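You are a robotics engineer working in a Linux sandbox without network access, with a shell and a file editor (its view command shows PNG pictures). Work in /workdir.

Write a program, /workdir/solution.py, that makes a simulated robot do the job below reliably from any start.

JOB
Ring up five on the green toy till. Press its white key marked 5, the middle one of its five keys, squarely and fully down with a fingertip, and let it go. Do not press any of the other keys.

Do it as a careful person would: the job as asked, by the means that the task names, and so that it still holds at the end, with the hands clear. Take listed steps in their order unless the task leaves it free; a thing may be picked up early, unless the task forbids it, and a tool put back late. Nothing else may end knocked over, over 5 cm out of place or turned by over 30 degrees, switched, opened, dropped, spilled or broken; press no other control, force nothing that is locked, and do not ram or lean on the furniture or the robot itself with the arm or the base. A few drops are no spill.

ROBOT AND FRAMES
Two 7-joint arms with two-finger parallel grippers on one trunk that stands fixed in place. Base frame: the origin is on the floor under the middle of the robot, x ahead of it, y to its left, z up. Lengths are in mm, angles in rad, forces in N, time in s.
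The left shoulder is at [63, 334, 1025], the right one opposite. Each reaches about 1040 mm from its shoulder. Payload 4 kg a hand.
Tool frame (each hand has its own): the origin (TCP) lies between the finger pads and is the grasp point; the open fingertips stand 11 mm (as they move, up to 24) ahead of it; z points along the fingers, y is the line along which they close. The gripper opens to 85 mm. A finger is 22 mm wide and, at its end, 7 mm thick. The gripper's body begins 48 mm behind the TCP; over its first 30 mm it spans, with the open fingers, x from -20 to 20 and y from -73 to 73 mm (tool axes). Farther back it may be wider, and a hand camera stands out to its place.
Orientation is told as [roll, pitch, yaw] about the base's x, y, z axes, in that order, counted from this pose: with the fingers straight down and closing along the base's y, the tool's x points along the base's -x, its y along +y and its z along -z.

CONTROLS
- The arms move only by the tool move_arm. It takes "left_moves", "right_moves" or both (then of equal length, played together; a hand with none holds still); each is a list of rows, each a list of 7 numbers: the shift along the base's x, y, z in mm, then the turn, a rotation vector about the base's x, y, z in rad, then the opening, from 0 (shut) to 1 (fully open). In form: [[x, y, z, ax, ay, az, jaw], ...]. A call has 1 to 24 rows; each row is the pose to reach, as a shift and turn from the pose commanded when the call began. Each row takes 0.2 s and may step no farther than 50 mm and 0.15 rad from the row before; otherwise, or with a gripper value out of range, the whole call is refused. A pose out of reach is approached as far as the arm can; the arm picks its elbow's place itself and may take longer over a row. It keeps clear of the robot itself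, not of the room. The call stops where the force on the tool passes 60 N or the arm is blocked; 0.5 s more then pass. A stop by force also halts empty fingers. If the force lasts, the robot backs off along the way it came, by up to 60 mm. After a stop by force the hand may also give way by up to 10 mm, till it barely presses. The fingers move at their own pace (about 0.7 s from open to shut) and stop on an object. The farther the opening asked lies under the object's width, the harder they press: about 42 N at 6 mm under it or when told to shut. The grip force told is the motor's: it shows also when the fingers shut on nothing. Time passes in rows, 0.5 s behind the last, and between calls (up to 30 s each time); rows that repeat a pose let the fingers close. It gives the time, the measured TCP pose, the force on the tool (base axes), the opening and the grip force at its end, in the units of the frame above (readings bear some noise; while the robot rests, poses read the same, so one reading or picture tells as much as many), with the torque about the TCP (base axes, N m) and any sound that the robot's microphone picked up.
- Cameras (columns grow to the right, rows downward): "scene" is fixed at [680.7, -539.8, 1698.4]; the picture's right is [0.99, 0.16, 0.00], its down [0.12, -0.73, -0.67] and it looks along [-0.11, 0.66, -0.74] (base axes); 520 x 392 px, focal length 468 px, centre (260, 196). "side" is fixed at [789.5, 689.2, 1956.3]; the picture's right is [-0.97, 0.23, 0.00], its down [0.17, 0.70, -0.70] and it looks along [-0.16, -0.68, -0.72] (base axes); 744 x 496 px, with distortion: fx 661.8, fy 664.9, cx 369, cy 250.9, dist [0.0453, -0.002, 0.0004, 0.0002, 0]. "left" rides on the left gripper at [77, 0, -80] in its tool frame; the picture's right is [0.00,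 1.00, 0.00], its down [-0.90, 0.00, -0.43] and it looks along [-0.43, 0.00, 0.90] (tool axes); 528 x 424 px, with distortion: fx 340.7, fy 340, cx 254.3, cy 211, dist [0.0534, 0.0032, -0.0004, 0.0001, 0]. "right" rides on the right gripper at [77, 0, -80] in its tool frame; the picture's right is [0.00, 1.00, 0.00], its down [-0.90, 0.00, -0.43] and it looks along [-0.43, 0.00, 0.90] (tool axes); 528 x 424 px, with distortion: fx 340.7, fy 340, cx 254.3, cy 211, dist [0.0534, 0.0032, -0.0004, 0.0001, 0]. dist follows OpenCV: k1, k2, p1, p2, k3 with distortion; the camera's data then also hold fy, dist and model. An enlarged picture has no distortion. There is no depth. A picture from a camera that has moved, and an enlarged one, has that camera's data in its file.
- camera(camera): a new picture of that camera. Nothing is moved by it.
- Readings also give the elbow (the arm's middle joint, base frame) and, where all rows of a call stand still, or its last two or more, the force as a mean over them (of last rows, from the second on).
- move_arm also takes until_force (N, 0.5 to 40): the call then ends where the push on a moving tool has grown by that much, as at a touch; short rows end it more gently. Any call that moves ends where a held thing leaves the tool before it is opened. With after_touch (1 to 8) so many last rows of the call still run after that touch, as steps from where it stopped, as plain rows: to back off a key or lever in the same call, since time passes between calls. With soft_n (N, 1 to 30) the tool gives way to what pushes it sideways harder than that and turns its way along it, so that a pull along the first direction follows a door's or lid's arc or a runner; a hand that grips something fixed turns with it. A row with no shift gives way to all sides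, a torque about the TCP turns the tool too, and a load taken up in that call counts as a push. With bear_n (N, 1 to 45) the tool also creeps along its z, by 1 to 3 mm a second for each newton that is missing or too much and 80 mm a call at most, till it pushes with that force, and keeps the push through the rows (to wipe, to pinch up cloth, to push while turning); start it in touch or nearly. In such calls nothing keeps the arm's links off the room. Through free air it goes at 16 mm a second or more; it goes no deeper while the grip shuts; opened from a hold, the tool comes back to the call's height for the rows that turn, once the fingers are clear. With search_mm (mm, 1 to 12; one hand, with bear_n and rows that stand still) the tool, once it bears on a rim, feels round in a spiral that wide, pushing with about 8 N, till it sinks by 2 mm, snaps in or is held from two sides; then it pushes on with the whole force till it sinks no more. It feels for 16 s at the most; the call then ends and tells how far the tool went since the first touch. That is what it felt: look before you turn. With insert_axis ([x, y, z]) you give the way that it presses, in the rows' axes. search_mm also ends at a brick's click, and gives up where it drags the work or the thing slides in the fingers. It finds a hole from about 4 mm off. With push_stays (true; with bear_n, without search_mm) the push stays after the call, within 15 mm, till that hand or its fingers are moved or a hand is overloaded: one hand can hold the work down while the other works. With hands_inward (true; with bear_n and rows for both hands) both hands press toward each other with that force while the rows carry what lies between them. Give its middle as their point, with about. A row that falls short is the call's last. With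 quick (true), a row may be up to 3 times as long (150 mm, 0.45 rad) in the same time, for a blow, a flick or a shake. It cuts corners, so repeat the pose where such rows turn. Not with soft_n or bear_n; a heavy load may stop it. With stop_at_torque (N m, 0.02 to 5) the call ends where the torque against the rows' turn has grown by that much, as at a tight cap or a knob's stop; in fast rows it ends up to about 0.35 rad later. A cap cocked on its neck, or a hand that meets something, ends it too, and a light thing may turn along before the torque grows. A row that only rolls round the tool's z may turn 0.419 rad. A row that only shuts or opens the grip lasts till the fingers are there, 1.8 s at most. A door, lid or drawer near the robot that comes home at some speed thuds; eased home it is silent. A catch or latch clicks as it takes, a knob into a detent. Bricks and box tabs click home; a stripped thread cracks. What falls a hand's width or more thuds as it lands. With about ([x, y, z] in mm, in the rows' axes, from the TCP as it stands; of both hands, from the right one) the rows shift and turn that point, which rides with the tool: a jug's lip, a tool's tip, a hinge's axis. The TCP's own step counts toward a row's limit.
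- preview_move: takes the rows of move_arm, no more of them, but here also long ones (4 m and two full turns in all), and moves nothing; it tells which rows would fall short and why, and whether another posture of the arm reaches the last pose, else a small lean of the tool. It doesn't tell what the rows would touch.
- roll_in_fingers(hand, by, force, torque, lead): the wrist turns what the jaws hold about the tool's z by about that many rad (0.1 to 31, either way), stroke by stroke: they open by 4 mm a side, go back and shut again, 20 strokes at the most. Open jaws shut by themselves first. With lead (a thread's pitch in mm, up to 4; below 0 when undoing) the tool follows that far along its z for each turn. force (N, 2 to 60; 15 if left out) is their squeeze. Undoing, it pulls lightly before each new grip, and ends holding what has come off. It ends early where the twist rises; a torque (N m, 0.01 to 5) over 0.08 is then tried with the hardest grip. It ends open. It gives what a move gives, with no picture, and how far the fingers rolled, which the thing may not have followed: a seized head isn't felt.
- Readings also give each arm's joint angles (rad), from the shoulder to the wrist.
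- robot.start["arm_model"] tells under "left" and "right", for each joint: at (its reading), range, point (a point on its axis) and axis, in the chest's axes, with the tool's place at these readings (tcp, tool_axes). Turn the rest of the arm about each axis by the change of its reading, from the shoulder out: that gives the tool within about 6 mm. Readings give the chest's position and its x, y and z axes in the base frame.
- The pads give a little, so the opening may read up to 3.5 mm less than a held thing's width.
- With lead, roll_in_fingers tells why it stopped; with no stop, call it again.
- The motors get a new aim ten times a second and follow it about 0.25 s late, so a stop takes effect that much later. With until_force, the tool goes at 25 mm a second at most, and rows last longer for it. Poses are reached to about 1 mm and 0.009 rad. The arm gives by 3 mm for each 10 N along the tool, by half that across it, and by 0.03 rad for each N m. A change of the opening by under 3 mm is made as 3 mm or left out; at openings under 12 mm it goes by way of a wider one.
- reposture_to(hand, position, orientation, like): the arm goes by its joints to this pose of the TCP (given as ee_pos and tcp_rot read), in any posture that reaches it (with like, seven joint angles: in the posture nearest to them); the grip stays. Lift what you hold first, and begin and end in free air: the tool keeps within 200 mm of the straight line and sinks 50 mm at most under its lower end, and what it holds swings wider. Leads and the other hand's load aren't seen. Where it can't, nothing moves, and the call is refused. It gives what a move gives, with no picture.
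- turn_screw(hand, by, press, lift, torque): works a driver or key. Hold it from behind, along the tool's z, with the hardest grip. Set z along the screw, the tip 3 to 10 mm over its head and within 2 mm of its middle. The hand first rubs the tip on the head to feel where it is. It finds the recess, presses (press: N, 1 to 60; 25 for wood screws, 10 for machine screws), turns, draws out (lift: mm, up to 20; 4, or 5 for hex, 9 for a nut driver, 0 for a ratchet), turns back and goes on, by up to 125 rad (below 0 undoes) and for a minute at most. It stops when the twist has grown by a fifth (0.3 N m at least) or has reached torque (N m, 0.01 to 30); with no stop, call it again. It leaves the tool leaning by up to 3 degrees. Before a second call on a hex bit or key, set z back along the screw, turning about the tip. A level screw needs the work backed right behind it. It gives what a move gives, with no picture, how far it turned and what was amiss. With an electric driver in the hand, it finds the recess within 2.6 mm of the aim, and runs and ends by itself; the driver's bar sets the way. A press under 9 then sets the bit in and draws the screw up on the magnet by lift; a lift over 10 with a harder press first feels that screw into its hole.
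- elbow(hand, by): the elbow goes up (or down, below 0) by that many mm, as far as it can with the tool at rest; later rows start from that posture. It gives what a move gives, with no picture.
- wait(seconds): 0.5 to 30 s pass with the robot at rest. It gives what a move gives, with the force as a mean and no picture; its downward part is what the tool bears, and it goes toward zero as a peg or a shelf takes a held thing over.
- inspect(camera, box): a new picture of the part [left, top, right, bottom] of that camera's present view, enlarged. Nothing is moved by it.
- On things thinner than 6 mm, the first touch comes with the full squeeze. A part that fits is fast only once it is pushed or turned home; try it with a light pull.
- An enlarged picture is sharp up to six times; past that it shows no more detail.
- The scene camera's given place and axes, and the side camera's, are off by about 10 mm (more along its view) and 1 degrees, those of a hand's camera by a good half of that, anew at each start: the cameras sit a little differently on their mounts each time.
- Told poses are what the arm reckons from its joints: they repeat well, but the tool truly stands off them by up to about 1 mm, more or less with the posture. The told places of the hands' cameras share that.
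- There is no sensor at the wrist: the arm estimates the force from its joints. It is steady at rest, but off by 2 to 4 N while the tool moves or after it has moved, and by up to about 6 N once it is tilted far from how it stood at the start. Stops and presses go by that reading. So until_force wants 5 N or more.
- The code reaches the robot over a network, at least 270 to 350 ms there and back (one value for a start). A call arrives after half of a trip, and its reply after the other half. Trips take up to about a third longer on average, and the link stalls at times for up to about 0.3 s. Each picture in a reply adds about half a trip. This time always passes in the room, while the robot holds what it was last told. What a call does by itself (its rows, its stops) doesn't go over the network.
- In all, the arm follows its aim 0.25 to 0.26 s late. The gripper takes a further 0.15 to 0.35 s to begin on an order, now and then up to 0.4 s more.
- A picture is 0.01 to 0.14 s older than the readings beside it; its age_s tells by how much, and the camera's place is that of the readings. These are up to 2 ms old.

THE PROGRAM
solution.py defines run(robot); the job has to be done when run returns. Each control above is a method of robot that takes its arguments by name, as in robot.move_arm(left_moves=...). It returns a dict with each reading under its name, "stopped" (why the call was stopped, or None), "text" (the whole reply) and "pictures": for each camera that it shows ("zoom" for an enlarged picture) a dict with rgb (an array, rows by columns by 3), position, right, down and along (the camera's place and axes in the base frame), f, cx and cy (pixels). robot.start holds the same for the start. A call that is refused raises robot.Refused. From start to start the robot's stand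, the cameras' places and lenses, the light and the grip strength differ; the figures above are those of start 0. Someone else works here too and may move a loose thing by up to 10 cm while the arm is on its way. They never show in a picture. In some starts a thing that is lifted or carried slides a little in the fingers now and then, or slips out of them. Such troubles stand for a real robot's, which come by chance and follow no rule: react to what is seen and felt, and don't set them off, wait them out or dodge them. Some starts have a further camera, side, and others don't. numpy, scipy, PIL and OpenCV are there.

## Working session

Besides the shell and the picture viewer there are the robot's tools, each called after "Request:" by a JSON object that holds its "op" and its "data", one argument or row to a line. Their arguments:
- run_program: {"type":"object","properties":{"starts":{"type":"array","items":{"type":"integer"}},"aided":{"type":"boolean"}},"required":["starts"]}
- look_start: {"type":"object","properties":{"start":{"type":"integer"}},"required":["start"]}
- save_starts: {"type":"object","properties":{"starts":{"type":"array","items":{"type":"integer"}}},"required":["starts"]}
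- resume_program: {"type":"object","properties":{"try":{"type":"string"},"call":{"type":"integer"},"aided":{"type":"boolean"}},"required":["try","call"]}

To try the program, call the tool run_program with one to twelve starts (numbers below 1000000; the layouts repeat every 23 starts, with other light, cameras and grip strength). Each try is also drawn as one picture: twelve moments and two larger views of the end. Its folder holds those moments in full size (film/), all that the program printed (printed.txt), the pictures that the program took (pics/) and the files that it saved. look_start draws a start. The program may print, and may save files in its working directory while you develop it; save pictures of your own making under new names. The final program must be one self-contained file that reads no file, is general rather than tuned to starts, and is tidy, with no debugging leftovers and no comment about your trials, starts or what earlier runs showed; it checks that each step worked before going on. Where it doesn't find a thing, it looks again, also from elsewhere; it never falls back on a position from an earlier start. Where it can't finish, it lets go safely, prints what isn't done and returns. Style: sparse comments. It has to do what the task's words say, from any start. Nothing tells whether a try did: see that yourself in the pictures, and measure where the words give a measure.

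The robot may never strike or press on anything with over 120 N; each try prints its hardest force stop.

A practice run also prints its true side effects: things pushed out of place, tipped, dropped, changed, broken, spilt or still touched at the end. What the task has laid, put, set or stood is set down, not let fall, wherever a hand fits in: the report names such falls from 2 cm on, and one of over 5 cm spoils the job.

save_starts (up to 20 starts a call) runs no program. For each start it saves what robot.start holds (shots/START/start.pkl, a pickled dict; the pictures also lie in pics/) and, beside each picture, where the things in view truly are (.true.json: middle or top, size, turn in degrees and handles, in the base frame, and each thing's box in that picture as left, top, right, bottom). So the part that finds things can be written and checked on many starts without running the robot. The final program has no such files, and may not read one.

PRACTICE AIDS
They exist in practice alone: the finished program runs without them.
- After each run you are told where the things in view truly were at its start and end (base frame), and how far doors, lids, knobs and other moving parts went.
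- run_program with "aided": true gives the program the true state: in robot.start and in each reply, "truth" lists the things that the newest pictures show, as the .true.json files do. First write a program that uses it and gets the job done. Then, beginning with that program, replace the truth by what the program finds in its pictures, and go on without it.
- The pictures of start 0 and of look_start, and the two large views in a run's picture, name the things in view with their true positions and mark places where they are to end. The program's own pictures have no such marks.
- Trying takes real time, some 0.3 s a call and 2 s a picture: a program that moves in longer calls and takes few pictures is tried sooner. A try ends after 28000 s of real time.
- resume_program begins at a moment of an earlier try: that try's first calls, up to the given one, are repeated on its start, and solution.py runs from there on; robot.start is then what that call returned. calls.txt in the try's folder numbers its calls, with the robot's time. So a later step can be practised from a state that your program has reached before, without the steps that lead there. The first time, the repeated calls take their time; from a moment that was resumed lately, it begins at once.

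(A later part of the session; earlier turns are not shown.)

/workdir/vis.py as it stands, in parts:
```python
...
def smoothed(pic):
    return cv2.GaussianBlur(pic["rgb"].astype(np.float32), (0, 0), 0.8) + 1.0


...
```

```bash
cd /workdir; cat > solution.py <<'E'
import numpy as np, pickle
from scipy.spatial.transform import Rotation as Rot
R0=np.diag([-1.,1,-1])
def pose(r,h): return np.array(r[h+'_ee_pos'],float), Rot.from_euler('xyz',r[h+'_tcp_rot']).as_matrix()@R0
def att(az,tilt,roll=0):
    z=np.array([np.sin(tilt)*np.cos(az),np.sin(tilt)*np.sin(az),-np.cos(tilt)])
    y=np.array([np.sin(az),-np.cos(az),0])
    return np.column_stack([np.cross(y,z),y,z])@Rot.from_rotvec([0,0,roll]).as_matrix()
def things(r):
    t=r['truth']; return t if isinstance(t,list) else t['things']
def run(robot):
    r=robot.start
    key=np.array([t for t in things(r) if 'five' in t['name']][0]['handles'][0])
    h='right' if key[1]<0 or (key[1]==0 and r['left_ee_pos'][1]<136) else 'left'
    sh=np.array([63,-334 if h=='right' else 334,1025])
    az=np.arctan2(*(key-sh)[1::-1])
    log=[]
    def go(p,R,jaw=0,hold=0):
        nonlocal r
        p0,Ra=pose(r,h)
        d=p-p0; w=Rot.from_matrix(R@Ra.T).as_rotvec()
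        n=int(max(np.linalg.norm(d)/40,np.linalg.norm(w)/0.135,1))+1
        rows=[[*(d*k/n),*(w*k/n),jaw] for k in range(1,n+1)]
        rows+=rows[-1:]*hold
        r=robot.move_arm(**{h+'_moves':[[float(v) for v in x] for x in rows]})
        log2.append((np.round(pose(r,h)[0]-p,1),r['stopped'],r[h+'_joint angles']))
    log2=[]
    u=np.array([np.cos(az),np.sin(az),0])
    go(np.array([*(sh+450*u)[:2],1200]),att(az,0))
    A=np.array([-0.43,0,0.903]); D=np.array([-0.903,0,-0.43]); C=np.array([77,0,-80.])
    def view(dist,tilt,roll,daz=0,v=-0.1,uu=0):
        R=att(az+np.radians(daz),np.radians(tilt),np.radians(roll))
        ray=A+v*D+uu*np.array([0,1,0]); ray/=np.linalg.norm(ray)
        go(key-R@(C+dist*ray),R,hold=1)
        c=robot.camera(camera=h); log.append((c['pictures'][h],pose(r,h)))
    view(290,52,0,v=-0.05)
    view(220,45,35,0,v=-0.15)
    view(220,45,-35,0,v=-0.15)
    view(220,48,0,25,v=-0.12)
    view(220,48,0,-25,v=-0.12)
    view(220,57,0,0,v=-0.05)
    for t in range(15,70):
        R=att(az,np.radians(t)); tip=R@np.array([-11,0,24.])
        if np.linalg.norm(key-tip+[0,0,25]-309.5*R[:,2]-sh)<725: break
    go(key-tip+[0,0,25]-u*25+[0,0,20],R,hold=1)
    c=robot.camera(camera=h); log.append((c['pictures'][h],pose(r,h)))
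    go(key-tip+[0,0,25],R,hold=1)
    c=robot.camera(camera=h); log.append((c['pictures'][h],pose(r,h)))
    go(key-tip+[0,0,12],R,hold=1)
    print('tilt',t,h,'pre',np.round(pose(r,h)[0]+tip-key,1),r[h+'_wrist_force'],r[h+'_joint angles'])
    rows=[[0,0,-2.5*k,0,0,0,0] for k in range(1,11)]
    rows+=[[0,0,-25+d,0,0,0,0] for d in (8,16,24)]
    r=robot.move_arm(**{h+'_moves':rows},until_force=9,after_touch=3)
    print('post',np.round(pose(r,h)[0]+tip-key,1),r[h+'_wrist_force'],r['stopped'],[l for l in r['text'].split('\n') if not l.startswith(('left','right','chest'))],[k for k in r if not k.startswith(('left','right','chest'))])
    view(230,52,0,v=0)
    pickle.dump((h,key,log,log2),open('views.pkl','wb'))
E
```

```text
(no output)
```

Request:
{"op": "run_program", "data": {
  "starts": [2,3,4,5],
  "aided": true
}}

```text
start 2: the program ran to its end; ended at 34 s after 21 calls; force stops 0; side effects: none; picture: runs/005_start2/film.png
truly, at the start (base frame, mm): toy till five key middle [880.0, 0.0, 993.0], slid to -0.0 (shut 0.0, open 2.0)
truly, at the end (base frame, mm): toy till five key middle [880.0, 0.0, 993.0], slid to -0.0 (shut 0.0, open 2.0); toy till ten key middle [880.0, -35.0, 993.0], slid to -0.0 (shut 0.0, open 2.0); toy till sale key middle [880.0, -70.0, 993.0], slid to -0.0 (shut 0.0, open 2.0); toy till two key middle [880.0, 35.0, 993.0], slid to -0.0 (shut 0.0, open 2.0); toy till one key middle [880.0, 70.0, 993.0], slid to -0.0 (shut 0.0, open 2.0); toy till middle [920.0, 0.0, 982.0], turned -90.0 degrees; toy till drawer middle [909.0, 0.0, 937.0], slid to 0.0 (shut 0.0, open 100.0); washing machine program dial middle [764.0, 84.0, 785.0], turned to 0.0 degrees (shut 0.0, open 315.0); washing machine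 soap drawer middle [835.0, 266.0, 771.0], slid to 0.0 (shut 0.0, open 180.0)
truly, parts that move: toy till five key slides from 0 (shut) to 2 (open) mm: -0 at the start, -0 to -0 on the way, -0 at the end; toy till ten key slides from 0 (shut) to 2 (open) mm: -0 at the start, -0 to -0 on the way, -0 at the end; toy till sale key slides from 0 (shut) to 2 (open) mm: -0 at the start, -0 to -0 on the way, -0 at the end; toy till two key slides from 0 (shut) to 2 (open) mm: -0 at the start, -0 to -0 on the way, -0 at the end; toy till one key slides from 0 (shut) to 2 (open) mm: -0 at the start, -0 to -0 on the way, -0 at the end; toy till drawer slides from 0 (shut) to 100 (open) mm: 0 at the start, 0 to 0 on the way, 0 at the end; washing machine program dial turns from 0 (shut) to 315 (open) degrees: 0 at the start, 0 to 0 on the way, 0 at the end; washing machine power button slides from 0 (shut) to 2 (open) mm: -0 at the start, -0 to -0 on the way, -0 at the end
tilt 40 right pre [-0.1  0.1 12.7] [0.5, -2.6, -1.5] [0.431, 1.054, 0.288, 0.398, -0.304, 1.009, 0.084]
post [-0.1  0.3 11.2] [0.3, -1.6, -2.0] None ['clock: 31.6', 'heard: click'] ['stopped', 'text', 'clock', 'heard', 'truth', 'pictures']

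start 3: the program ran to its end; ended at 35 s after 21 calls; force stops 0; side effects: none; picture: runs/005_start3/film.png
truly, at the start (base frame, mm): toy till five key middle [880.0, -50.0, 993.0], slid to -0.0 (shut 0.0, open 2.0)
truly, at the end (base frame, mm): toy till five key middle [880.0, -50.0, 993.0], slid to -0.0 (shut 0.0, open 2.0); toy till ten key middle [880.0, -85.0, 993.0], slid to -0.0 (shut 0.0, open 2.0); toy till sale key middle [880.0, -120.0, 993.0], slid to -0.0 (shut 0.0, open 2.0); toy till two key middle [880.0, -15.0, 993.0], slid to -0.0 (shut 0.0, open 2.0); toy till one key middle [880.0, 20.0, 993.0], slid to -0.0 (shut 0.0, open 2.0); toy till middle [920.0, -50.0, 982.0], turned -90.0 degrees; toy till drawer middle [909.0, -50.0, 937.0], slid to 0.0 (shut 0.0, open 100.0); washing machine program dial middle [763.0, 34.0, 785.0], turned to 0.0 degrees (shut 0.0, open 315.0); washing machine soap drawer middle [835.0, 216.0, 771.0], slid to 0.0 (shut 0.0, open 180.0)
truly, parts that move: toy till five key slides from 0 (shut) to 2 (open) mm: -0 at the start, -0 to -0 on the way, -0 at the end; toy till sale key slides from 0 (shut) to 2 (open) mm: -0 at the start, -0 to -0 on the way, -0 at the end; toy till ten key slides from 0 (shut) to 2 (open) mm: -0 at the start, -0 to -0 on the way, -0 at the end; toy till two key slides from 0 (shut) to 2 (open) mm: -0 at the start, -0 to -0 on the way, -0 at the end; toy till one key slides from 0 (shut) to 2 (open) mm: -0 at the start, -0 to -0 on the way, -0 at the end; toy till drawer slides from 0 (shut) to 100 (open) mm: 0 at the start, 0 to 0 on the way, 0 at the end; washing machine program dial turns from 0 (shut) to 315 (open) degrees: 0 at the start, 0 to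 0 on the way, 0 at the end; washing machine power button slides from 0 (shut) to 2 (open) mm: -0 at the start, -0 to -0 on the way, -0 at the end
tilt 37 right pre [ 1.1 -0.1 12.5] [-0.1, 1.5, 2.4] [0.305, 1.049, -0.119, 0.382, 0.117, 1.065, -0.023]
post [ 0.5 -0.4 12.1] [1.2, 0.0, -1.1] None ['clock: 32.4', 'heard: click'] ['stopped', 'text', 'clock', 'heard', 'truth', 'pictures']

start 4: the program ran to its end; ended at 35 s after 21 calls; force stops 0; side effects: none; picture: runs/005_start4/film.png
truly, at the start (base frame, mm): toy till five key middle [880.0, 50.0, 993.0], slid to -0.0 (shut 0.0, open 2.0)
truly, at the end (base frame, mm): toy till five key middle [880.0, 50.0, 993.0], slid to -0.0 (shut 0.0, open 2.0); toy till two key middle [880.0, 85.0, 993.0], slid to -0.0 (shut 0.0, open 2.0); toy till one key middle [880.0, 120.0, 993.0], slid to -0.0 (shut 0.0, open 2.0); toy till ten key middle [880.0, 15.0, 993.0], slid to -0.0 (shut 0.0, open 2.0); toy till sale key middle [880.0, -20.0, 993.0], slid to -0.0 (shut 0.0, open 2.0); toy till middle [920.0, 50.0, 982.0], turned -90.0 degrees; toy till drawer middle [909.0, 50.0, 937.0], slid to 0.0 (shut 0.0, open 100.0); washing machine power button middle [771.0, -71.0, 767.0], slid to -0.0 (shut 0.0, open 2.0); washing machine start button middle [771.0, -121.0, 767.0], slid to -0.0 (shut 0.0, open 2.0); washing machine soap drawer middle [835.0, 316.0, 771.0], slid to 0.0 (shut 0.0, open 180.0)
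truly, parts that move: toy till five key slides from 0 (shut) to 2 (open) mm: -0 at the start, -0 to -0 on the way, -0 at the end; toy till one key slides from 0 (shut) to 2 (open) mm: -0 at the start, -0 to -0 on the way, -0 at the end; toy till two key slides from 0 (shut) to 2 (open) mm: -0 at the start, -0 to -0 on the way, -0 at the end; toy till ten key slides from 0 (shut) to 2 (open) mm: -0 at the start, -0 to -0 on the way, -0 at the end; toy till sale key slides from 0 (shut) to 2 (open) mm: -0 at the start, -0 to -0 on the way, -0 at the end; toy till drawer slides from 0 (shut) to 100 (open) mm: 0 at the start, 0 to 0 on the way, 0 at the end; washing machine program dial turns from 0 (shut) to 315 (open) degrees: 0 at the start, 0 to 0 on the way, 0 at the end; washing machine power button slides from 0 (shut) to 2 (open) mm: -0 at the start, -0 to -0 on the way, -0 at the end
tilt 37 left pre [ 0.9  0.8 11.8] [1.3, -1.0, -0.8] [0.347, 1.052, 0.154, 0.365, -0.168, 1.087, 0.052]
post [ 0.3  0.4 11. ] [-0.6, -0.4, 0.3] None ['clock: 32.6', 'heard: click'] ['stopped', 'text', 'clock', 'heard', 'truth', 'pictures']

start 5: the program ran to its end; ended at 33 s after 21 calls; force stops 0; side effects: none; picture: runs/005_start5/film.png
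truly, at the start (base frame, mm): toy till five key middle [880.0, 0.0, 993.0], slid to -0.0 (shut 0.0, open 2.0)
truly, at the end (base frame, mm): toy till five key middle [880.0, 0.0, 993.0], slid to -0.0 (shut 0.0, open 2.0); toy till two key middle [880.0, 35.0, 993.0], slid to -0.0 (shut 0.0, open 2.0); toy till one key middle [880.0, 70.0, 993.0], slid to -0.0 (shut 0.0, open 2.0); toy till ten key middle [880.0, -35.0, 993.0], slid to -0.0 (shut 0.0, open 2.0); toy till sale key middle [880.0, -70.0, 993.0], slid to -0.0 (shut 0.0, open 2.0); toy till middle [920.0, 0.0, 982.0], turned -90.0 degrees; toy till drawer middle [909.0, 0.0, 937.0], slid to 0.0 (shut 0.0, open 100.0); washing machine program dial middle [764.0, 84.0, 785.0], turned to 0.0 degrees (shut 0.0, open 315.0); washing machine power button middle [771.0, -121.0, 767.0], slid to -0.0 (shut 0.0, open 2.0); washing machine start button middle [771.0, -171.0, 767.0], slid to -0.0 (shut 0.0, open 2.0); washing machine soap drawer middle [835.0, 266.0, 771.0], slid to 0.0 (shut 0.0, open 180.0)
truly, parts that move: toy till five key slides from 0 (shut) to 2 (open) mm: -0 at the start, -0 to -0 on the way, -0 at the end; toy till two key slides from 0 (shut) to 2 (open) mm: -0 at the start, -0 to -0 on the way, -0 at the end; toy till one key slides from 0 (shut) to 2 (open) mm: -0 at the start, -0 to -0 on the way, -0 at the end; toy till ten key slides from 0 (shut) to 2 (open) mm: -0 at the start, -0 to -0 on the way, -0 at the end; toy till sale key slides from 0 (shut) to 2 (open) mm: -0 at the start, -0 to -0 on the way, -0 at the end; toy till drawer slides from 0 (shut) to 100 (open) mm: 0 at the start, 0 to 0 on the way, 0 at the end; washing machine program dial turns from 0 (shut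) to 315 (open) degrees: 0 at the start, 0 to 0 on the way, 0 at the end; washing machine power button slides from 0 (shut) to 2 (open) mm: -0 at the start, -0 to -0 on the way, -0 at the end
tilt 40 left pre [-0.4  0.2 11.8] [-0.6, -1.5, 1.6] [0.403, 1.047, 0.131, 0.414, -0.145, 0.986, 0.045]
post [-0.2  0.2 10.6] [-1.6, -2.0, 0.9] None ['clock: 30.6', 'heard: click'] ['stopped', 'text', 'clock', 'heard', 'truth', 'pictures']
```

```bash
cd /workdir; python3 - <<'E'
import cv2,numpy as np,pickle
np.set_printoptions(precision=2,suppress=True,linewidth=200)
cols=[]
for s in (2,3,4,5):
    h,key,log,log2=pickle.load(open(f'runs/005_start{s}/views.pkl','rb'))
    cols.append(np.vstack([log[i][0]['rgb'][...,::-1] for i in (0,7,8)]))
    if s in (2,4):
        for l in log2: print(l)
cv2.imwrite('m0.png',cv2.resize(np.hstack(cols),None,fx=.8,fy=.8,interpolation=cv2.INTER_AREA))
s=open('solution.py').read()
a=s.index("    rows=[[0,0,-2.5*k"); b=s.index("    view(230,52")
s=s[:a]+'''    def say(n): print(n,np.round(pose(r,h)[0]+tip-key,1),r[h+'_wrist_force'],r['stopped'],r['clock'],r.get('heard'),[t.get('now') for t in things(r) if 'five' in t['name']])
    rows=[[0,0,-3.0*k,0,0,0,0] for k in range(1,12)]
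    r=robot.move_arm(**{h+'_moves':rows},until_force=8); say('down')
    r=robot.wait(seconds=0.5); say('wait')
    r=robot.move_arm(**{h+'_moves':[[0,0,d,0,0,0,0] for d in (12,24,36)]}); say('up')
'''+s[b:]
open('solution.py','w').write(s)
E
```

```text
(array([-0. ,  0.3,  0.4]), None, [0.559, 0.368, 0.333, 0.916, -0.122, 1.874, 0.106])
(array([-0.4, -0.5, -0.7]), None, [0.499, 0.51, 0.211, 1.276, -0.276, 0.468, 0.213])
(array([ 0.7, -0. ,  0.9]), None, [0.588, 0.67, 0.405, 1.112, -0.456, 0.637, -0.328])
(array([ 0.1,  0.5, -0.8]), None, [0.41, 0.656, 0.094, 1.107, -0.141, 0.6, 0.726])
(array([ 0.4, -0.2,  0.5]), None, [0.051, 0.775, -0.222, 0.951, -0.469, 0.784, 0.892])
(array([-1. ,  0.6, -0.3]), None, [1.016, 0.897, 1.052, 0.993, -0.485, 0.78, -0.356])
(array([ 0.2, -1. ,  0.8]), None, [0.456, 0.607, 0.136, 1.401, -0.492, 0.162, 0.442])
(array([ 0. , -0.1, -0.9]), None, [0.449, 0.939, 0.284, 0.55, -0.304, 0.974, 0.108])
(array([-0.1,  0. , -0.5]), None, [0.424, 1.066, 0.293, 0.332, -0.304, 1.061, 0.072])
(array([-0.1,  0.1,  0.7]), None, [0.431, 1.054, 0.288, 0.398, -0.304, 1.009, 0.084])
(array([-0.6,  0.3,  0.6]), None, [0.485, 0.632, 0.201, 1.216, -0.316, 0.4, 0.234])
(array([ 0.2,  0.3, -0.1]), None, [0.557, 0.374, 0.436, 0.918, -0.166, 1.878, 0.131])
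(array([-0.5, -0.7, -1.1]), None, [0.524, 0.475, 0.321, 1.342, -0.377, 0.457, 0.293])
(array([-0. ,  1. ,  1.1]), None, [0.393, 0.609, 0.159, 1.194, -0.215, 0.564, 0.777])
(array([ 0.3, -0.9, -0.1]), None, [0.59, 0.634, 0.482, 1.203, -0.538, 0.607, -0.257])
(array([-0.3, -0.1, -0.1]), None, [0.93, 0.799, 0.834, 1.066, -0.19, 0.714, -0.51])
(array([ 0.5,  0.3, -0.1]), None, [-0.15, 0.777, -0.534, 1.03, -0.162, 0.71, 0.74])
(array([-0.3, -0.2,  0.1]), None, [0.318, 0.571, -0.002, 1.47, -0.185, 0.108, 0.201])
(array([-0.1,  1. , -0.8]), None, [0.365, 0.923, 0.157, 0.543, -0.161, 1.033, 0.056])
(array([-0.6, -0.9,  0.5]), None, [0.353, 1.045, 0.161, 0.342, -0.164, 1.108, 0.037])
(array([ 0.9,  0.8, -0.2]), None, [0.347, 1.052, 0.154, 0.365, -0.168, 1.087, 0.052])
(array([-0.5,  0.5,  0.5]), None, [0.379, 0.588, 0.096, 1.283, -0.166, 0.365, 0.138])
```

View /workdir/m0.png

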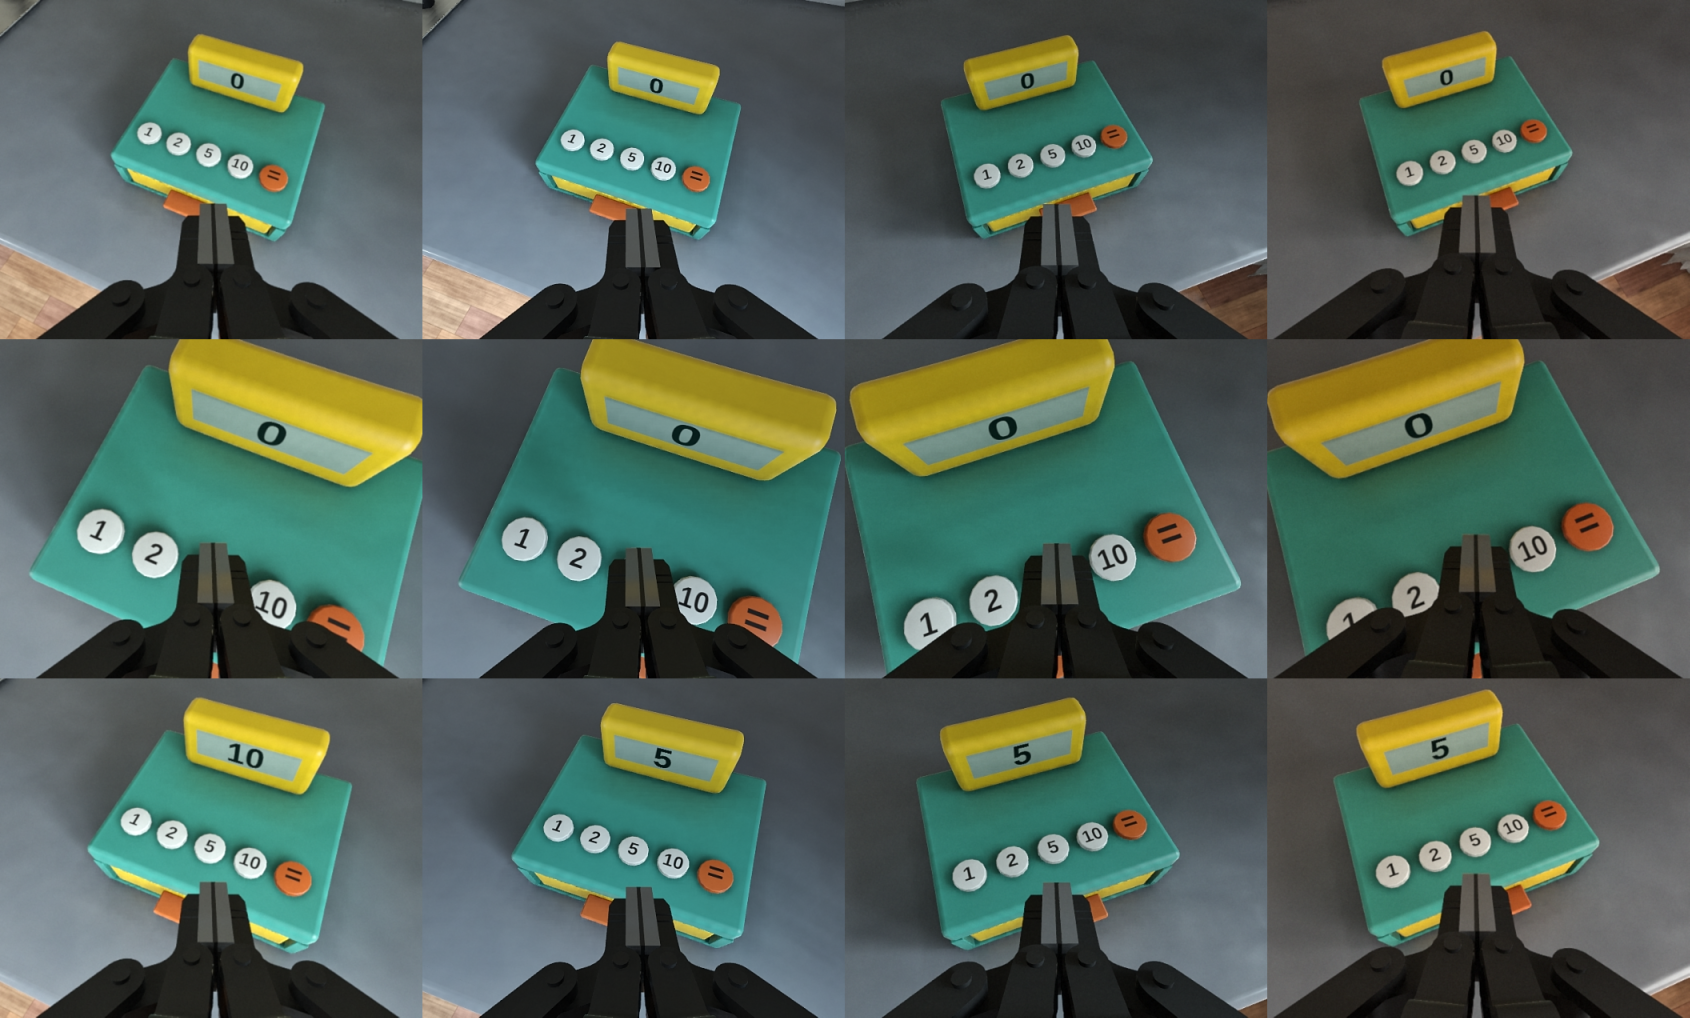

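Request:
{"op": "run_program", "data": {
  "starts": [1,6,7,8],
  "aided": true
}}

```text
start 1: the program ran to its end; ended at 39 s after 23 calls; force stops 0; side effects: none; picture: runs/006_start1/film.png
truly, at the start (base frame, mm): toy till five key middle [880.0, 50.0, 993.0], slid to -0.0 (shut 0.0, open 2.0)
truly, at the end (base frame, mm): toy till five key middle [880.0, 50.0, 993.0], slid to -0.0 (shut 0.0, open 2.0); toy till two key middle [880.0, 85.0, 993.0], slid to -0.0 (shut 0.0, open 2.0); toy till one key middle [880.0, 120.0, 993.0], slid to -0.0 (shut 0.0, open 2.0); toy till ten key middle [880.0, 15.0, 993.0], slid to -0.0 (shut 0.0, open 2.0); toy till sale key middle [880.0, -20.0, 993.0], slid to -0.0 (shut 0.0, open 2.0); toy till middle [920.0, 50.0, 982.0], turned -90.0 degrees; toy till drawer middle [909.0, 50.0, 937.0], slid to 0.0 (shut 0.0, open 100.0); washing machine program dial middle [764.0, 134.0, 785.0], turned to 0.0 degrees (shut 0.0, open 315.0); washing machine power button middle [771.0, -71.0, 767.0], slid to -0.0 (shut 0.0, open 2.0); washing machine start button middle [771.0, -121.0, 767.0], slid to -0.0 (shut 0.0, open 2.0); washing machine soap drawer middle [835.0, 316.0, 771.0], slid to 0.0 (shut 0.0, open 180.0)
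truly, parts that move: toy till five key slides from 0 (shut) to 2 (open) mm: -0 at the start, -0 to 1.7 on the way, -0 at the end; toy till one key slides from 0 (shut) to 2 (open) mm: -0 at the start, -0 to -0 on the way, -0 at the end; toy till two key slides from 0 (shut) to 2 (open) mm: -0 at the start, -0 to -0 on the way, -0 at the end; toy till ten key slides from 0 (shut) to 2 (open) mm: -0 at the start, -0 to -0 on the way, -0 at the end; toy till sale key slides from 0 (shut) to 2 (open) mm: -0 at the start, -0 to -0 on the way, -0 at the end; toy till drawer slides from 0 (shut) to 100 (open) mm: 0 at the start, 0 to 0 on the way, 0 at the end; washing machine program dial turns from 0 (shut) to 315 (open) degrees: 0 at the start, 0 to 0 on the way, 0 at the end; washing machine power button slides from 0 (shut) to 2 (open) mm: -0 at the start, -0 to -0 on the way, -0 at the end
tilt 37 left pre [ 0.3 -0.1 12. ] [-0.1, 0.9, -0.1] [0.302, 1.059, -0.162, 0.363, 0.166, 1.084, -0.035]
down [ 0.5  0.1 -1.5] [-0.1, 1.3, 1.1] stopped in row 10 (left hand): the force on the tool changed by as much as was asked; the commanded pose now lies on the row's line, as far along as the tool got 32.7 click [1.3]
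wait [ 0.5  0.1 -1.8] [0.4, 0.9, 1.3] None 34.1 None [1.7]
up [ 0.7  0.1 33.9] [-1.6, 0.4, -0.3] None 35.9 None [-0.0]

start 6: the program ran to its end; ended at 34 s after 23 calls; force stops 0; side effects: none; picture: runs/006_start6/film.png
truly, at the start (base frame, mm): toy till five key middle [880.0, -50.0, 993.0], slid to -0.0 (shut 0.0, open 2.0)
truly, at the end (base frame, mm): toy till five key middle [880.0, -50.0, 993.0], slid to -0.0 (shut 0.0, open 2.0); toy till ten key middle [880.0, -85.0, 993.0], slid to -0.0 (shut 0.0, open 2.0); toy till sale key middle [880.0, -120.0, 993.0], slid to -0.0 (shut 0.0, open 2.0); toy till two key middle [880.0, -15.0, 993.0], slid to -0.0 (shut 0.0, open 2.0); toy till one key middle [880.0, 20.0, 993.0], slid to -0.0 (shut 0.0, open 2.0); toy till middle [920.0, -50.0, 982.0], turned -90.0 degrees; toy till drawer middle [909.0, -50.0, 937.0], slid to 0.0 (shut 0.0, open 100.0); washing machine program dial middle [764.0, 34.0, 785.0], turned to 0.0 degrees (shut 0.0, open 315.0); washing machine soap drawer middle [835.0, 216.0, 771.0], slid to 0.0 (shut 0.0, open 180.0)
truly, parts that move: toy till five key slides from 0 (shut) to 2 (open) mm: -0 at the start, -0 to -0 on the way, -0 at the end; toy till sale key slides from 0 (shut) to 2 (open) mm: -0 at the start, -0 to -0 on the way, -0 at the end; toy till ten key slides from 0 (shut) to 2 (open) mm: -0 at the start, -0 to -0 on the way, -0 at the end; toy till two key slides from 0 (shut) to 2 (open) mm: -0 at the start, -0 to -0 on the way, -0 at the end; toy till one key slides from 0 (shut) to 2 (open) mm: -0 at the start, -0 to -0 on the way, -0 at the end; toy till drawer slides from 0 (shut) to 100 (open) mm: 0 at the start, 0 to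 0 on the way, 0 at the end; washing machine program dial turns from 0 (shut) to 315 (open) degrees: 0 at the start, 0 to 0 on the way, 0 at the end; washing machine power button slides from 0 (shut) to 2 (open) mm: -0 at the start, -0 to -0 on the way, -0 at the end
tilt 37 right pre [-35.4 -13.   43.5] [-2.9, -1.1, 1.8] [3.06, -1.138, 1.59, 0.838, 1.55, 1.199, -0.478]
down [-35.5 -13.4  10.7] [-1.7, -0.6, 2.2] None 29.2 None [-0.0]
wait [-35.6 -13.2  11. ] [-1.7, -0.6, 2.1] None 30.5 None [-0.0]
up [-35.8 -13.1  46.7] [-2.4, -0.5, 1.2] None 31.9 None [-0.0]

start 7: the program ran to its end; ended at 40 s after 23 calls; force stops 0; side effects: none; picture: runs/006_start7/film.png
truly, at the start (base frame, mm): toy till five key middle [880.0, 50.0, 993.0], slid to -0.0 (shut 0.0, open 2.0)
truly, at the end (base frame, mm): toy till five key middle [880.0, 50.0, 993.0], slid to -0.0 (shut 0.0, open 2.0); toy till two key middle [880.0, 85.0, 993.0], slid to -0.0 (shut 0.0, open 2.0); toy till one key middle [880.0, 120.0, 993.0], slid to -0.0 (shut 0.0, open 2.0); toy till ten key middle [880.0, 15.0, 993.0], slid to -0.0 (shut 0.0, open 2.0); toy till sale key middle [880.0, -20.0, 993.0], slid to -0.0 (shut 0.0, open 2.0); toy till middle [920.0, 50.0, 982.0], turned -90.0 degrees; toy till drawer middle [909.0, 50.0, 937.0], slid to 0.0 (shut 0.0, open 100.0); washing machine program dial middle [764.0, 134.0, 785.0], turned to 0.0 degrees (shut 0.0, open 315.0); washing machine power button middle [771.0, -71.0, 767.0], slid to -0.0 (shut 0.0, open 2.0); washing machine start button middle [771.0, -121.0, 767.0], slid to -0.0 (shut 0.0, open 2.0); washing machine soap drawer middle [835.0, 316.0, 771.0], slid to 0.0 (shut 0.0, open 180.0)
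truly, parts that move: toy till five key slides from 0 (shut) to 2 (open) mm: -0 at the start, -0 to 1.7 on the way, -0 at the end; toy till one key slides from 0 (shut) to 2 (open) mm: -0 at the start, -0 to -0 on the way, -0 at the end; toy till two key slides from 0 (shut) to 2 (open) mm: -0 at the start, -0 to -0 on the way, -0 at the end; toy till ten key slides from 0 (shut) to 2 (open) mm: -0 at the start, -0 to -0 on the way, -0 at the end; toy till sale key slides from 0 (shut) to 2 (open) mm: -0 at the start, -0 to -0 on the way, -0 at the end; toy till drawer slides from 0 (shut) to 100 (open) mm: 0 at the start, 0 to 0 on the way, 0 at the end; washing machine program dial turns from 0 (shut) to 315 (open) degrees: 0 at the start, 0 to 0 on the way, 0 at the end; washing machine power button slides from 0 (shut) to 2 (open) mm: -0 at the start, -0 to -0 on the way, -0 at the end
tilt 37 left pre [ 1.1  0.5 12.4] [0.2, 0.1, -0.4] [0.298, 1.056, -0.155, 0.37, 0.152, 1.075, -0.026]
down [ 0.8  0.  -1.3] [-0.9, -0.4, 1.3] stopped in row 9 (left hand): the force on the tool changed by as much as was asked; the commanded pose now lies on the row's line, as far along as the tool got 32.8 click [1.5]
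wait [ 0.9  0.  -1.4] [0.8, 0.4, 2.5] None 34.2 None [1.7]
up [-0.1 -0.4 33. ] [0.2, 1.7, -1.8] None 35.8 None [-0.0]

start 8: the program ran to its end; ended at 36 s after 23 calls; force stops 0; side effects: none; picture: runs/006_start8/film.png
truly, at the start (base frame, mm): toy till five key middle [880.0, 0.0, 993.0], slid to -0.0 (shut 0.0, open 2.0)
truly, at the end (base frame, mm): toy till five key middle [880.0, 0.0, 993.0], slid to -0.0 (shut 0.0, open 2.0); toy till two key middle [880.0, 35.0, 993.0], slid to -0.0 (shut 0.0, open 2.0); toy till one key middle [880.0, 70.0, 993.0], slid to -0.0 (shut 0.0, open 2.0); toy till ten key middle [880.0, -35.0, 993.0], slid to -0.0 (shut 0.0, open 2.0); toy till sale key middle [880.0, -70.0, 993.0], slid to -0.0 (shut 0.0, open 2.0); toy till middle [920.0, 0.0, 982.0], turned -90.0 degrees; toy till drawer middle [909.0, 0.0, 937.0], slid to 0.0 (shut 0.0, open 100.0); washing machine program dial middle [763.0, 84.0, 785.0], turned to 0.0 degrees (shut 0.0, open 315.0); washing machine power button middle [771.0, -121.0, 767.0], slid to -0.0 (shut 0.0, open 2.0); washing machine start button middle [771.0, -171.0, 767.0], slid to -0.0 (shut 0.0, open 2.0); washing machine soap drawer middle [835.0, 266.0, 771.0], slid to 0.0 (shut 0.0, open 180.0)
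truly, parts that move: toy till five key slides from 0 (shut) to 2 (open) mm: -0 at the start, -0 to 1.5 on the way, -0 at the end; toy till two key slides from 0 (shut) to 2 (open) mm: -0 at the start, -0 to -0 on the way, -0 at the end; toy till one key slides from 0 (shut) to 2 (open) mm: -0 at the start, -0 to -0 on the way, -0 at the end; toy till ten key slides from 0 (shut) to 2 (open) mm: -0 at the start, -0 to -0 on the way, -0 at the end; toy till sale key slides from 0 (shut) to 2 (open) mm: -0 at the start, -0 to -0 on the way, -0 at the end; toy till drawer slides from 0 (shut) to 100 (open) mm: 0 at the start, 0 to 0 on the way, 0 at the end; washing machine program dial turns from 0 (shut) to 315 (open) degrees: 0 at the start, 0 to 0 on the way, 0 at the end; washing machine power button slides from 0 (shut) to 2 (open) mm: -0 at the start, -0 to -0 on the way, -0 at the end
tilt 40 left pre [ 0.2 -0.  12. ] [-2.8, -0.4, 0.4] [0.405, 1.051, 0.134, 0.403, -0.14, 0.991, 0.04]
down [ 0.4  0.4 -1.7] [-3.7, -0.6, 2.8] stopped in row 10 (left hand): the force on the tool changed by as much as was asked; the commanded pose now lies on the row's line, as far along as the tool got 30.8 click, click [1.2]
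wait [ 0.4  0.4 -1.9] [-3.5, -0.8, 2.8] None 32.2 None [1.5]
up [-0.1  0.2 33.7] [-2.0, -1.0, 0.3] None 33.6 None [-0.0]
```

```bash
cd /workdir; python3 - <<'E'
import cv2,numpy as np,pickle
np.set_printoptions(precision=2,suppress=True,linewidth=200)
cols=[]
for s in (1,6,7,8):
    h,key,log,log2=pickle.load(open(f'runs/006_start{s}/views.pkl','rb'))
    cols.append(log[8][0]['rgb'][...,::-1])
    if s in (6,):
        print(pickle.load(open(f'shots/{s}/start.pkl','rb'))['right_joint angles'])
        for l in log2: print(l)
f=cv2.imread('runs/006_start6/film.png')[:600]
top=cv2.resize(np.hstack(cols),(1280,257),interpolation=cv2.INTER_AREA)
cv2.imwrite('m0.png',np.vstack([top,f]))
for i in range(40):
    s=pickle.load(open(f'shots/{i}/start.pkl','rb'))
    print(i,np.array(s['left_joint angles']),np.array(s['right_joint angles']))
E
```

```text
[2.302, -0.524, 1.297, 1.382, 0.527, 1.871, 2.264]
(array([-0.4,  0.2,  0. ]), None, [2.986, -0.438, 2.299, 0.927, 0.339, 1.897, -0.19])
(array([0.7, 0. , 0.3]), None, [2.988, -0.548, 2.402, 1.351, 0.766, 0.522, -0.508])
(array([-0.5, -0.2,  0. ]), None, [3.053, -0.712, 2.354, 1.206, 0.845, 0.684, -1.117])
(array([ 0.6, -0. , -0.3]), None, [2.929, -0.801, 2.086, 1.213, 1.091, 0.782, 0.016])
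(array([-0.4,  0.2,  0.5]), None, [2.73, -1.004, 1.827, 1.061, 0.784, 0.829, 0.232])
(array([  4.8, -14.9,  -1. ]), None, [3.06, -1.056, 1.644, 1.194, 1.815, 1.297, -1.143])
(array([-0.2, -0.2,  1. ]), None, [2.773, -1.112, 1.552, 1.496, 1.929, 0.988, -1.044])
(array([-13.3,  -4. ,  -0.4]), None, [3.06, -1.134, 1.588, 0.84, 1.55, 1.203, -0.482])
(array([-36.5, -12.5,  19.7]), None, [3.06, -1.134, 1.588, 0.84, 1.55, 1.201, -0.482])
(array([-35.4, -13. ,  31.5]), None, [3.06, -1.138, 1.59, 0.838, 1.55, 1.199, -0.478])
(array([-0.2, -0.2,  0.4]), None, [2.838, -1.012, 1.649, 1.307, 1.649, 0.962, -0.855])
0 [ 0.58  0.15 -0.07  1.34  0.01  1.65  2.49] [ 0.53  0.04  0.02  1.23 -0.    1.87  2.63]
1 [-0.17  0.23 -0.72  1.3   0.15  1.66  2.62] [ 0.21  0.1  -0.43  1.41  0.04  1.64  2.51]
2 [ 0.61  0.13 -0.01  1.37  0.    1.65  2.52] [ 0.49  0.02 -0.04  1.39  0.    1.73  2.62]
3 [ 0.53  0.07 -0.02  1.26  0.    1.81  2.59] [-0.55  0.29 -1.2   1.35  0.27  1.68  2.54]
4 [ 0.56  0.02  0.05  1.31 -0.    1.81  2.63] [ 0.56  0.09 -0.03  1.27  0.    1.78  2.56]
5 [ 0.59  0.08  0.01  1.33 -0.    1.73  2.57] [ 0.59  0.1   0.01  1.26 -0.    1.77  2.55]
6 [ 0.67  0.17  0.03  1.17 -0.    1.81  2.51] [ 2.3  -0.52  1.3   1.38  0.53  1.87  2.26]
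7 [ 0.22  0.1  -0.42  1.41  0.04  1.64  2.51] [ 0.57  0.1  -0.04  1.4   0.    1.64  2.54]
8 [ 0.54  0.09 -0.04  1.34  0.    1.71  2.56] [ 0.64  0.13  0.02  1.36 -0.    1.65  2.52]
9 [ 0.55  0.15 -0.1   1.25  0.02  1.74  2.49] [ 0.51 -0.02  0.02  1.42  0.    1.74  2.65]
10 [ 0.56  0.09 -0.01  1.21  0.    1.84  2.57] [-0.21  0.23 -0.76  1.31  0.16  1.66  2.62]
11 [ 0.23  0.11 -0.41  1.4   0.04  1.64  2.5 ] [ 0.53  0.05 -0.01  1.32  0.    1.78  2.6 ]
12 [-0.11  0.23 -0.65  1.3   0.14  1.66  2.63] [ 0.59 -0.01  0.1   1.36  0.    1.8   2.65]
13 [ 0.55  0.05 -0.    1.34  0.    1.74  2.59] [ 0.54  0.1  -0.04  1.18  0.    1.86  2.57]
14 [ 0.65  0.04  0.13  1.3  -0.01  1.8   2.61] [-0.36  0.24 -0.93  1.33  0.19  1.66  2.61]
15 [ 0.18  0.11 -0.46  1.4   0.05  1.64  2.5 ] [ 0.54  0.09 -0.04  1.27  0.    1.78  2.57]
16 [ 0.43  0.07 -0.14  1.31  0.01  1.75  2.57] [ 0.22  0.1  -0.41  1.41  0.04  1.64  2.52]
17 [ 0.07  0.16 -0.34  1.34  0.05  1.65  2.75] [ 0.6   0.18 -0.05  1.15  0.01  1.82  2.49]
18 [ 0.17  0.11 -0.47  1.41  0.04  1.64  2.5 ] [0.52 0.03 0.   1.29 0.   1.82 2.62]
19 [-0.23  0.23 -0.77  1.31  0.16  1.66  2.63] [ 0.47  0.1  -0.14  1.4   0.01  1.64  2.53]
20 [ 0.06  0.22 -0.44  1.28  0.09  1.66  2.66] [ 0.22  0.1  -0.41  1.41  0.04  1.64  2.51]
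21 [ 0.58  0.12 -0.03  1.27  0.    1.75  2.53] [ 0.53  0.04 -0.    1.38  0.    1.72  2.6 ]
22 [ 0.07  0.16 -0.34  1.34  0.05  1.65  2.74] [ 0.56  0.11 -0.03  1.24  0.    1.79  2.55]
23 [0.56 0.07 0.   1.31 0.   1.76 2.58] [ 0.    0.23 -0.53  1.28  0.12  1.67  2.64]
24 [-0.38  0.18 -0.86  1.3   0.14  1.72  2.69] [ 0.61  0.15 -0.02  1.21  0.    1.78  2.52]
25 [ 0.52  0.1  -0.09  1.4   0.01  1.64  2.54] [ 0.62  0.13 -0.01  1.36  0.    1.65  2.52]
26 [ 0.56  0.18 -0.13  1.31  0.02  1.66  2.46] [0.55 0.04 0.01 1.36 0.   1.75 2.61]
27 [-0.14  0.17 -0.59  1.34  0.1   1.65  2.71] [0.64 0.15 0.   1.34 0.   1.65 2.5 ]
28 [ 0.56  0.12 -0.05  1.38  0.01  1.64  2.52] [ 0.22  0.1  -0.41  1.41  0.04  1.64  2.51]
29 [ 0.57  0.1  -0.03  1.4   0.    1.64  2.54] [ 0.34  0.1  -0.29  1.4   0.03  1.64  2.52]
30 [ 0.58 -0.02  0.1   1.37  0.    1.79  2.65] [ 0.62  0.16 -0.02  1.33  0.    1.65  2.49]
31 [0.63 0.13 0.   1.36 0.   1.65 2.52] [0.56 0.07 0.01 1.28 0.   1.79 2.59]
32 [-0.34  0.27 -0.97  1.31  0.23  1.68  2.55] [-0.23  0.22 -0.76  1.32  0.15  1.66  2.63]
33 [-0.04  0.21 -0.55  1.3   0.11  1.66  2.66] [ 0.64  0.18 -0.03  1.31  0.01  1.66  2.48]
34 [ 0.56  0.06 -0.    1.38  0.    1.7   2.58] [-0.33  0.23 -0.89  1.33  0.18  1.66  2.62]
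35 [ 0.64  0.15 -0.    1.34  0.    1.65  2.5 ] [ 0.54  0.1  -0.04  1.17  0.    1.87  2.57]
36 [-0.26  0.21 -0.78  1.33  0.15  1.66  2.65] [ 0.56  0.1  -0.04  1.4   0.    1.64  2.54]
37 [ 0.46  0.04 -0.08  1.36  0.    1.74  2.6 ] [-0.43  0.21 -0.96  1.29  0.17  1.72  2.65]
38 [ 0.61 -0.02  0.14  1.28  0.    1.88  2.67] [-0.04  0.23 -0.58  1.28  0.13  1.67  2.63]
39 [ 0.42  0.13 -0.23  1.37  0.03  1.64  2.5 ] [-0.37  0.24 -0.94  1.33  0.19  1.67  2.6 ]
```

View /workdir/m0.png

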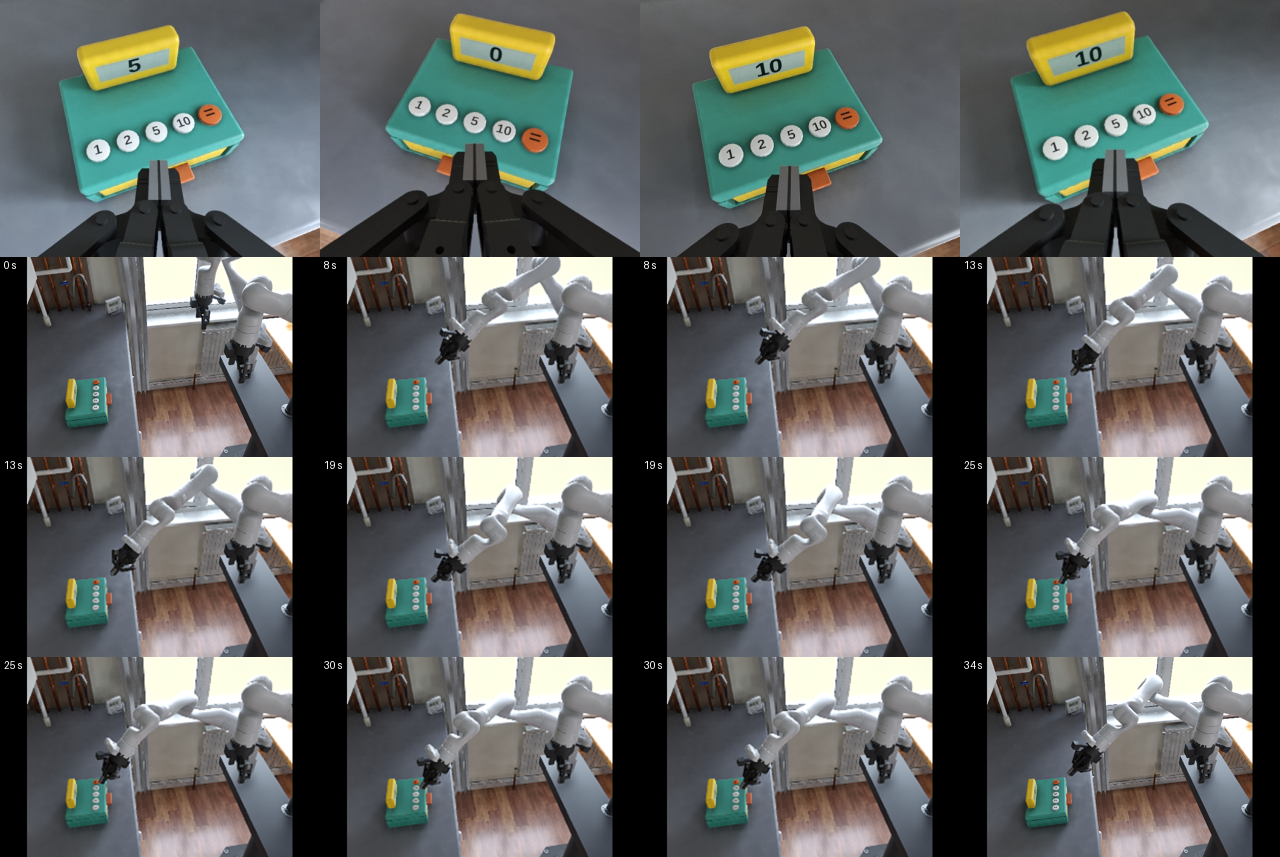

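```bash
cd /workdir; cat >> vis.py <<'E'


def display_window(pic):
    """The pale window in the yellow display, straightened, as a grey picture."""
    rgb = smoothed(pic)
    r, g, b = cv2.split(rgb)
    yellow = ((r > 1.8 * b) & (g > 1.6 * b) & (g > 0.62 * r) & (g < 1.2 * r)).astype(np.uint8)
    yellow = cv2.morphologyEx(yellow, cv2.MORPH_CLOSE, np.ones((3, 3), np.uint8))
    contours, tree = cv2.findContours(yellow, cv2.RETR_CCOMP, cv2.CHAIN_APPROX_NONE)
    holes = [cv2.convexHull(c) for i, c in enumerate(contours) if tree[0][i][3] >= 0 and cv2.contourArea(c) > 600]
    for hole in sorted(holes, key=cv2.contourArea, reverse=True):
        corners = cv2.approxPolyDP(hole, 0.025 * cv2.arcLength(hole, True), True).reshape(-1, 2)
        if len(corners) != 4:
            continue
        corners = corners[np.argsort(corners[:, 0])]
        left, right = (sorted(side, key=lambda p: p[1]) for side in (corners[:2], corners[2:]))
        warp = cv2.getPerspectiveTransform(np.float32(left + right), np.float32([[0, 0], [0, 80], [300, 0], [300, 80]]))
        return cv2.warpPerspective(pic["rgb"][..., 1].copy(), warp, (300, 80), flags=cv2.INTER_CUBIC)[5:-5, 20:-20]
    return None
E
cat > exp_head.py <<'E'
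import numpy as np, pickle
from scipy.spatial.transform import Rotation as Rot
R0=np.diag([-1.,1,-1])
def pose(r,h): return np.array(r[h+'_ee_pos'],float), Rot.from_euler('xyz',r[h+'_tcp_rot']).as_matrix()@R0
def att(az,tilt,roll=0):
    z=np.array([np.sin(tilt)*np.cos(az),np.sin(tilt)*np.sin(az),-np.cos(tilt)])
    y=np.array([np.sin(az),-np.cos(az),0])
    return np.column_stack([np.cross(y,z),y,z])@Rot.from_rotvec([0,0,roll]).as_matrix()
def things(r):
    t=r['truth']; return t if isinstance(t,list) else t['things']
def run(robot):
    r=robot.start
    key=np.array([t for t in things(r) if 'five' in t['name']][0]['handles'][0])
    h='right' if key[1]<0 or (key[1]==0 and r['left_ee_pos'][1]<136) else 'left'
    sh=np.array([63,-334 if h=='right' else 334,1025])
    az=np.arctan2(*(key-sh)[1::-1])
    log=[]
    def go(p,R,jaw=0,hold=0):
        nonlocal r
        p0,Ra=pose(r,h)
        d=p-p0; w=Rot.from_matrix(R@Ra.T).as_rotvec()
        n=int(max(np.linalg.norm(d)/40,np.linalg.norm(w)/0.135,1))+1
        rows=[[*(d*k/n),*(w*k/n),jaw] for k in range(1,n+1)]
        rows+=rows[-1:]*hold
        r=robot.move_arm(**{h+'_moves':[[float(v) for v in x] for x in rows]})
    u=np.array([np.cos(az),np.sin(az),0])
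    R=att(az,0)
    r=robot.reposture_to(hand=h,position=[float(v) for v in [*(sh+450*u)[:2],1200]],orientation=[float(v) for v in Rot.from_matrix(R@R0.T).as_euler('xyz')],like=[float(abs(az)),0.4,0,0.9,0,1.85,0])
    print('staged',r['clock'],r[h+'_joint angles'],r['stopped'])
    for t in range(15,70):
        R=att(az,np.radians(t)); tip=R@np.array([-11,0,24.])
        if np.linalg.norm(key-tip+[0,0,25]-309.5*R[:,2]-sh)<REACH: break
    go(key-tip+[0,0,100]-u*80,R)
    def say(n): print(n,np.round(pose(r,h)[0]+tip-key,1),r[h+'_wrist_force'],r['stopped'],r.get('heard'),[t.get('now') for t in things(r) if 'five' in t['name']],end=' | ')
    def mv(zs,**k):
        nonlocal r
        r=robot.move_arm(**{h+'_moves':[[0,0,float(z),0,0,0,0] for z in zs]},**k)
    def snap(n):
        w=display_window(robot.camera(camera=h)['pictures'][h]); log.append((n,w))
E
cat > mk.sh <<'E'
cat vis.py exp_head.py exp_body.py > solution.py
E
cat > exp_body.py <<'E'
    print('tilt',t,h)
    for n,over in ((1,8),(2,8),(2,14),(1,14),(4,14),(2,20),(1,20)):
        go(key-tip+[0,0,12],R,hold=1)
        f0=r[h+'_wrist_force'][2]
        mv(-(12+over)*np.arange(1,n+1)/n); say(f'n{n} o{over} f0 {f0}')
        r=robot.wait(seconds=0.5); say('')
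        mv([12+over+10]); print(np.round(pose(r,h)[0]+tip-key,1)[2],r.get('heard'))
        snap(f'n{n} o{over}')
    pickle.dump(log,open('disp.pkl','wb'))
REACH=725
E
sh mk.sh
cat > showdisp.py <<'E'
import sys,glob,pickle,cv2,numpy as np
cols=[]
for f in sorted(glob.glob(f'runs/{sys.argv[1]}_*/disp.pkl')):
    t=[]
    for n,w in pickle.load(open(f,'rb')):
        w=np.zeros((70,260),np.uint8) if w is None else w.copy()
        w=cv2.resize(w,(156,42),interpolation=cv2.INTER_AREA); w=np.hstack([np.full((42,130),255,np.uint8),w])
        cv2.putText(w,f.split('/')[1][9:]+' '+n,(2,25),0,0.45,0,1); t.append(w)
    cols.append(np.vstack(t))
H=max(len(c) for c in cols)
cv2.imwrite('m0.png',np.hstack([np.pad(c,((0,H-len(c)),(0,0))) for c in cols]))
E
```

```text
(no output)
```

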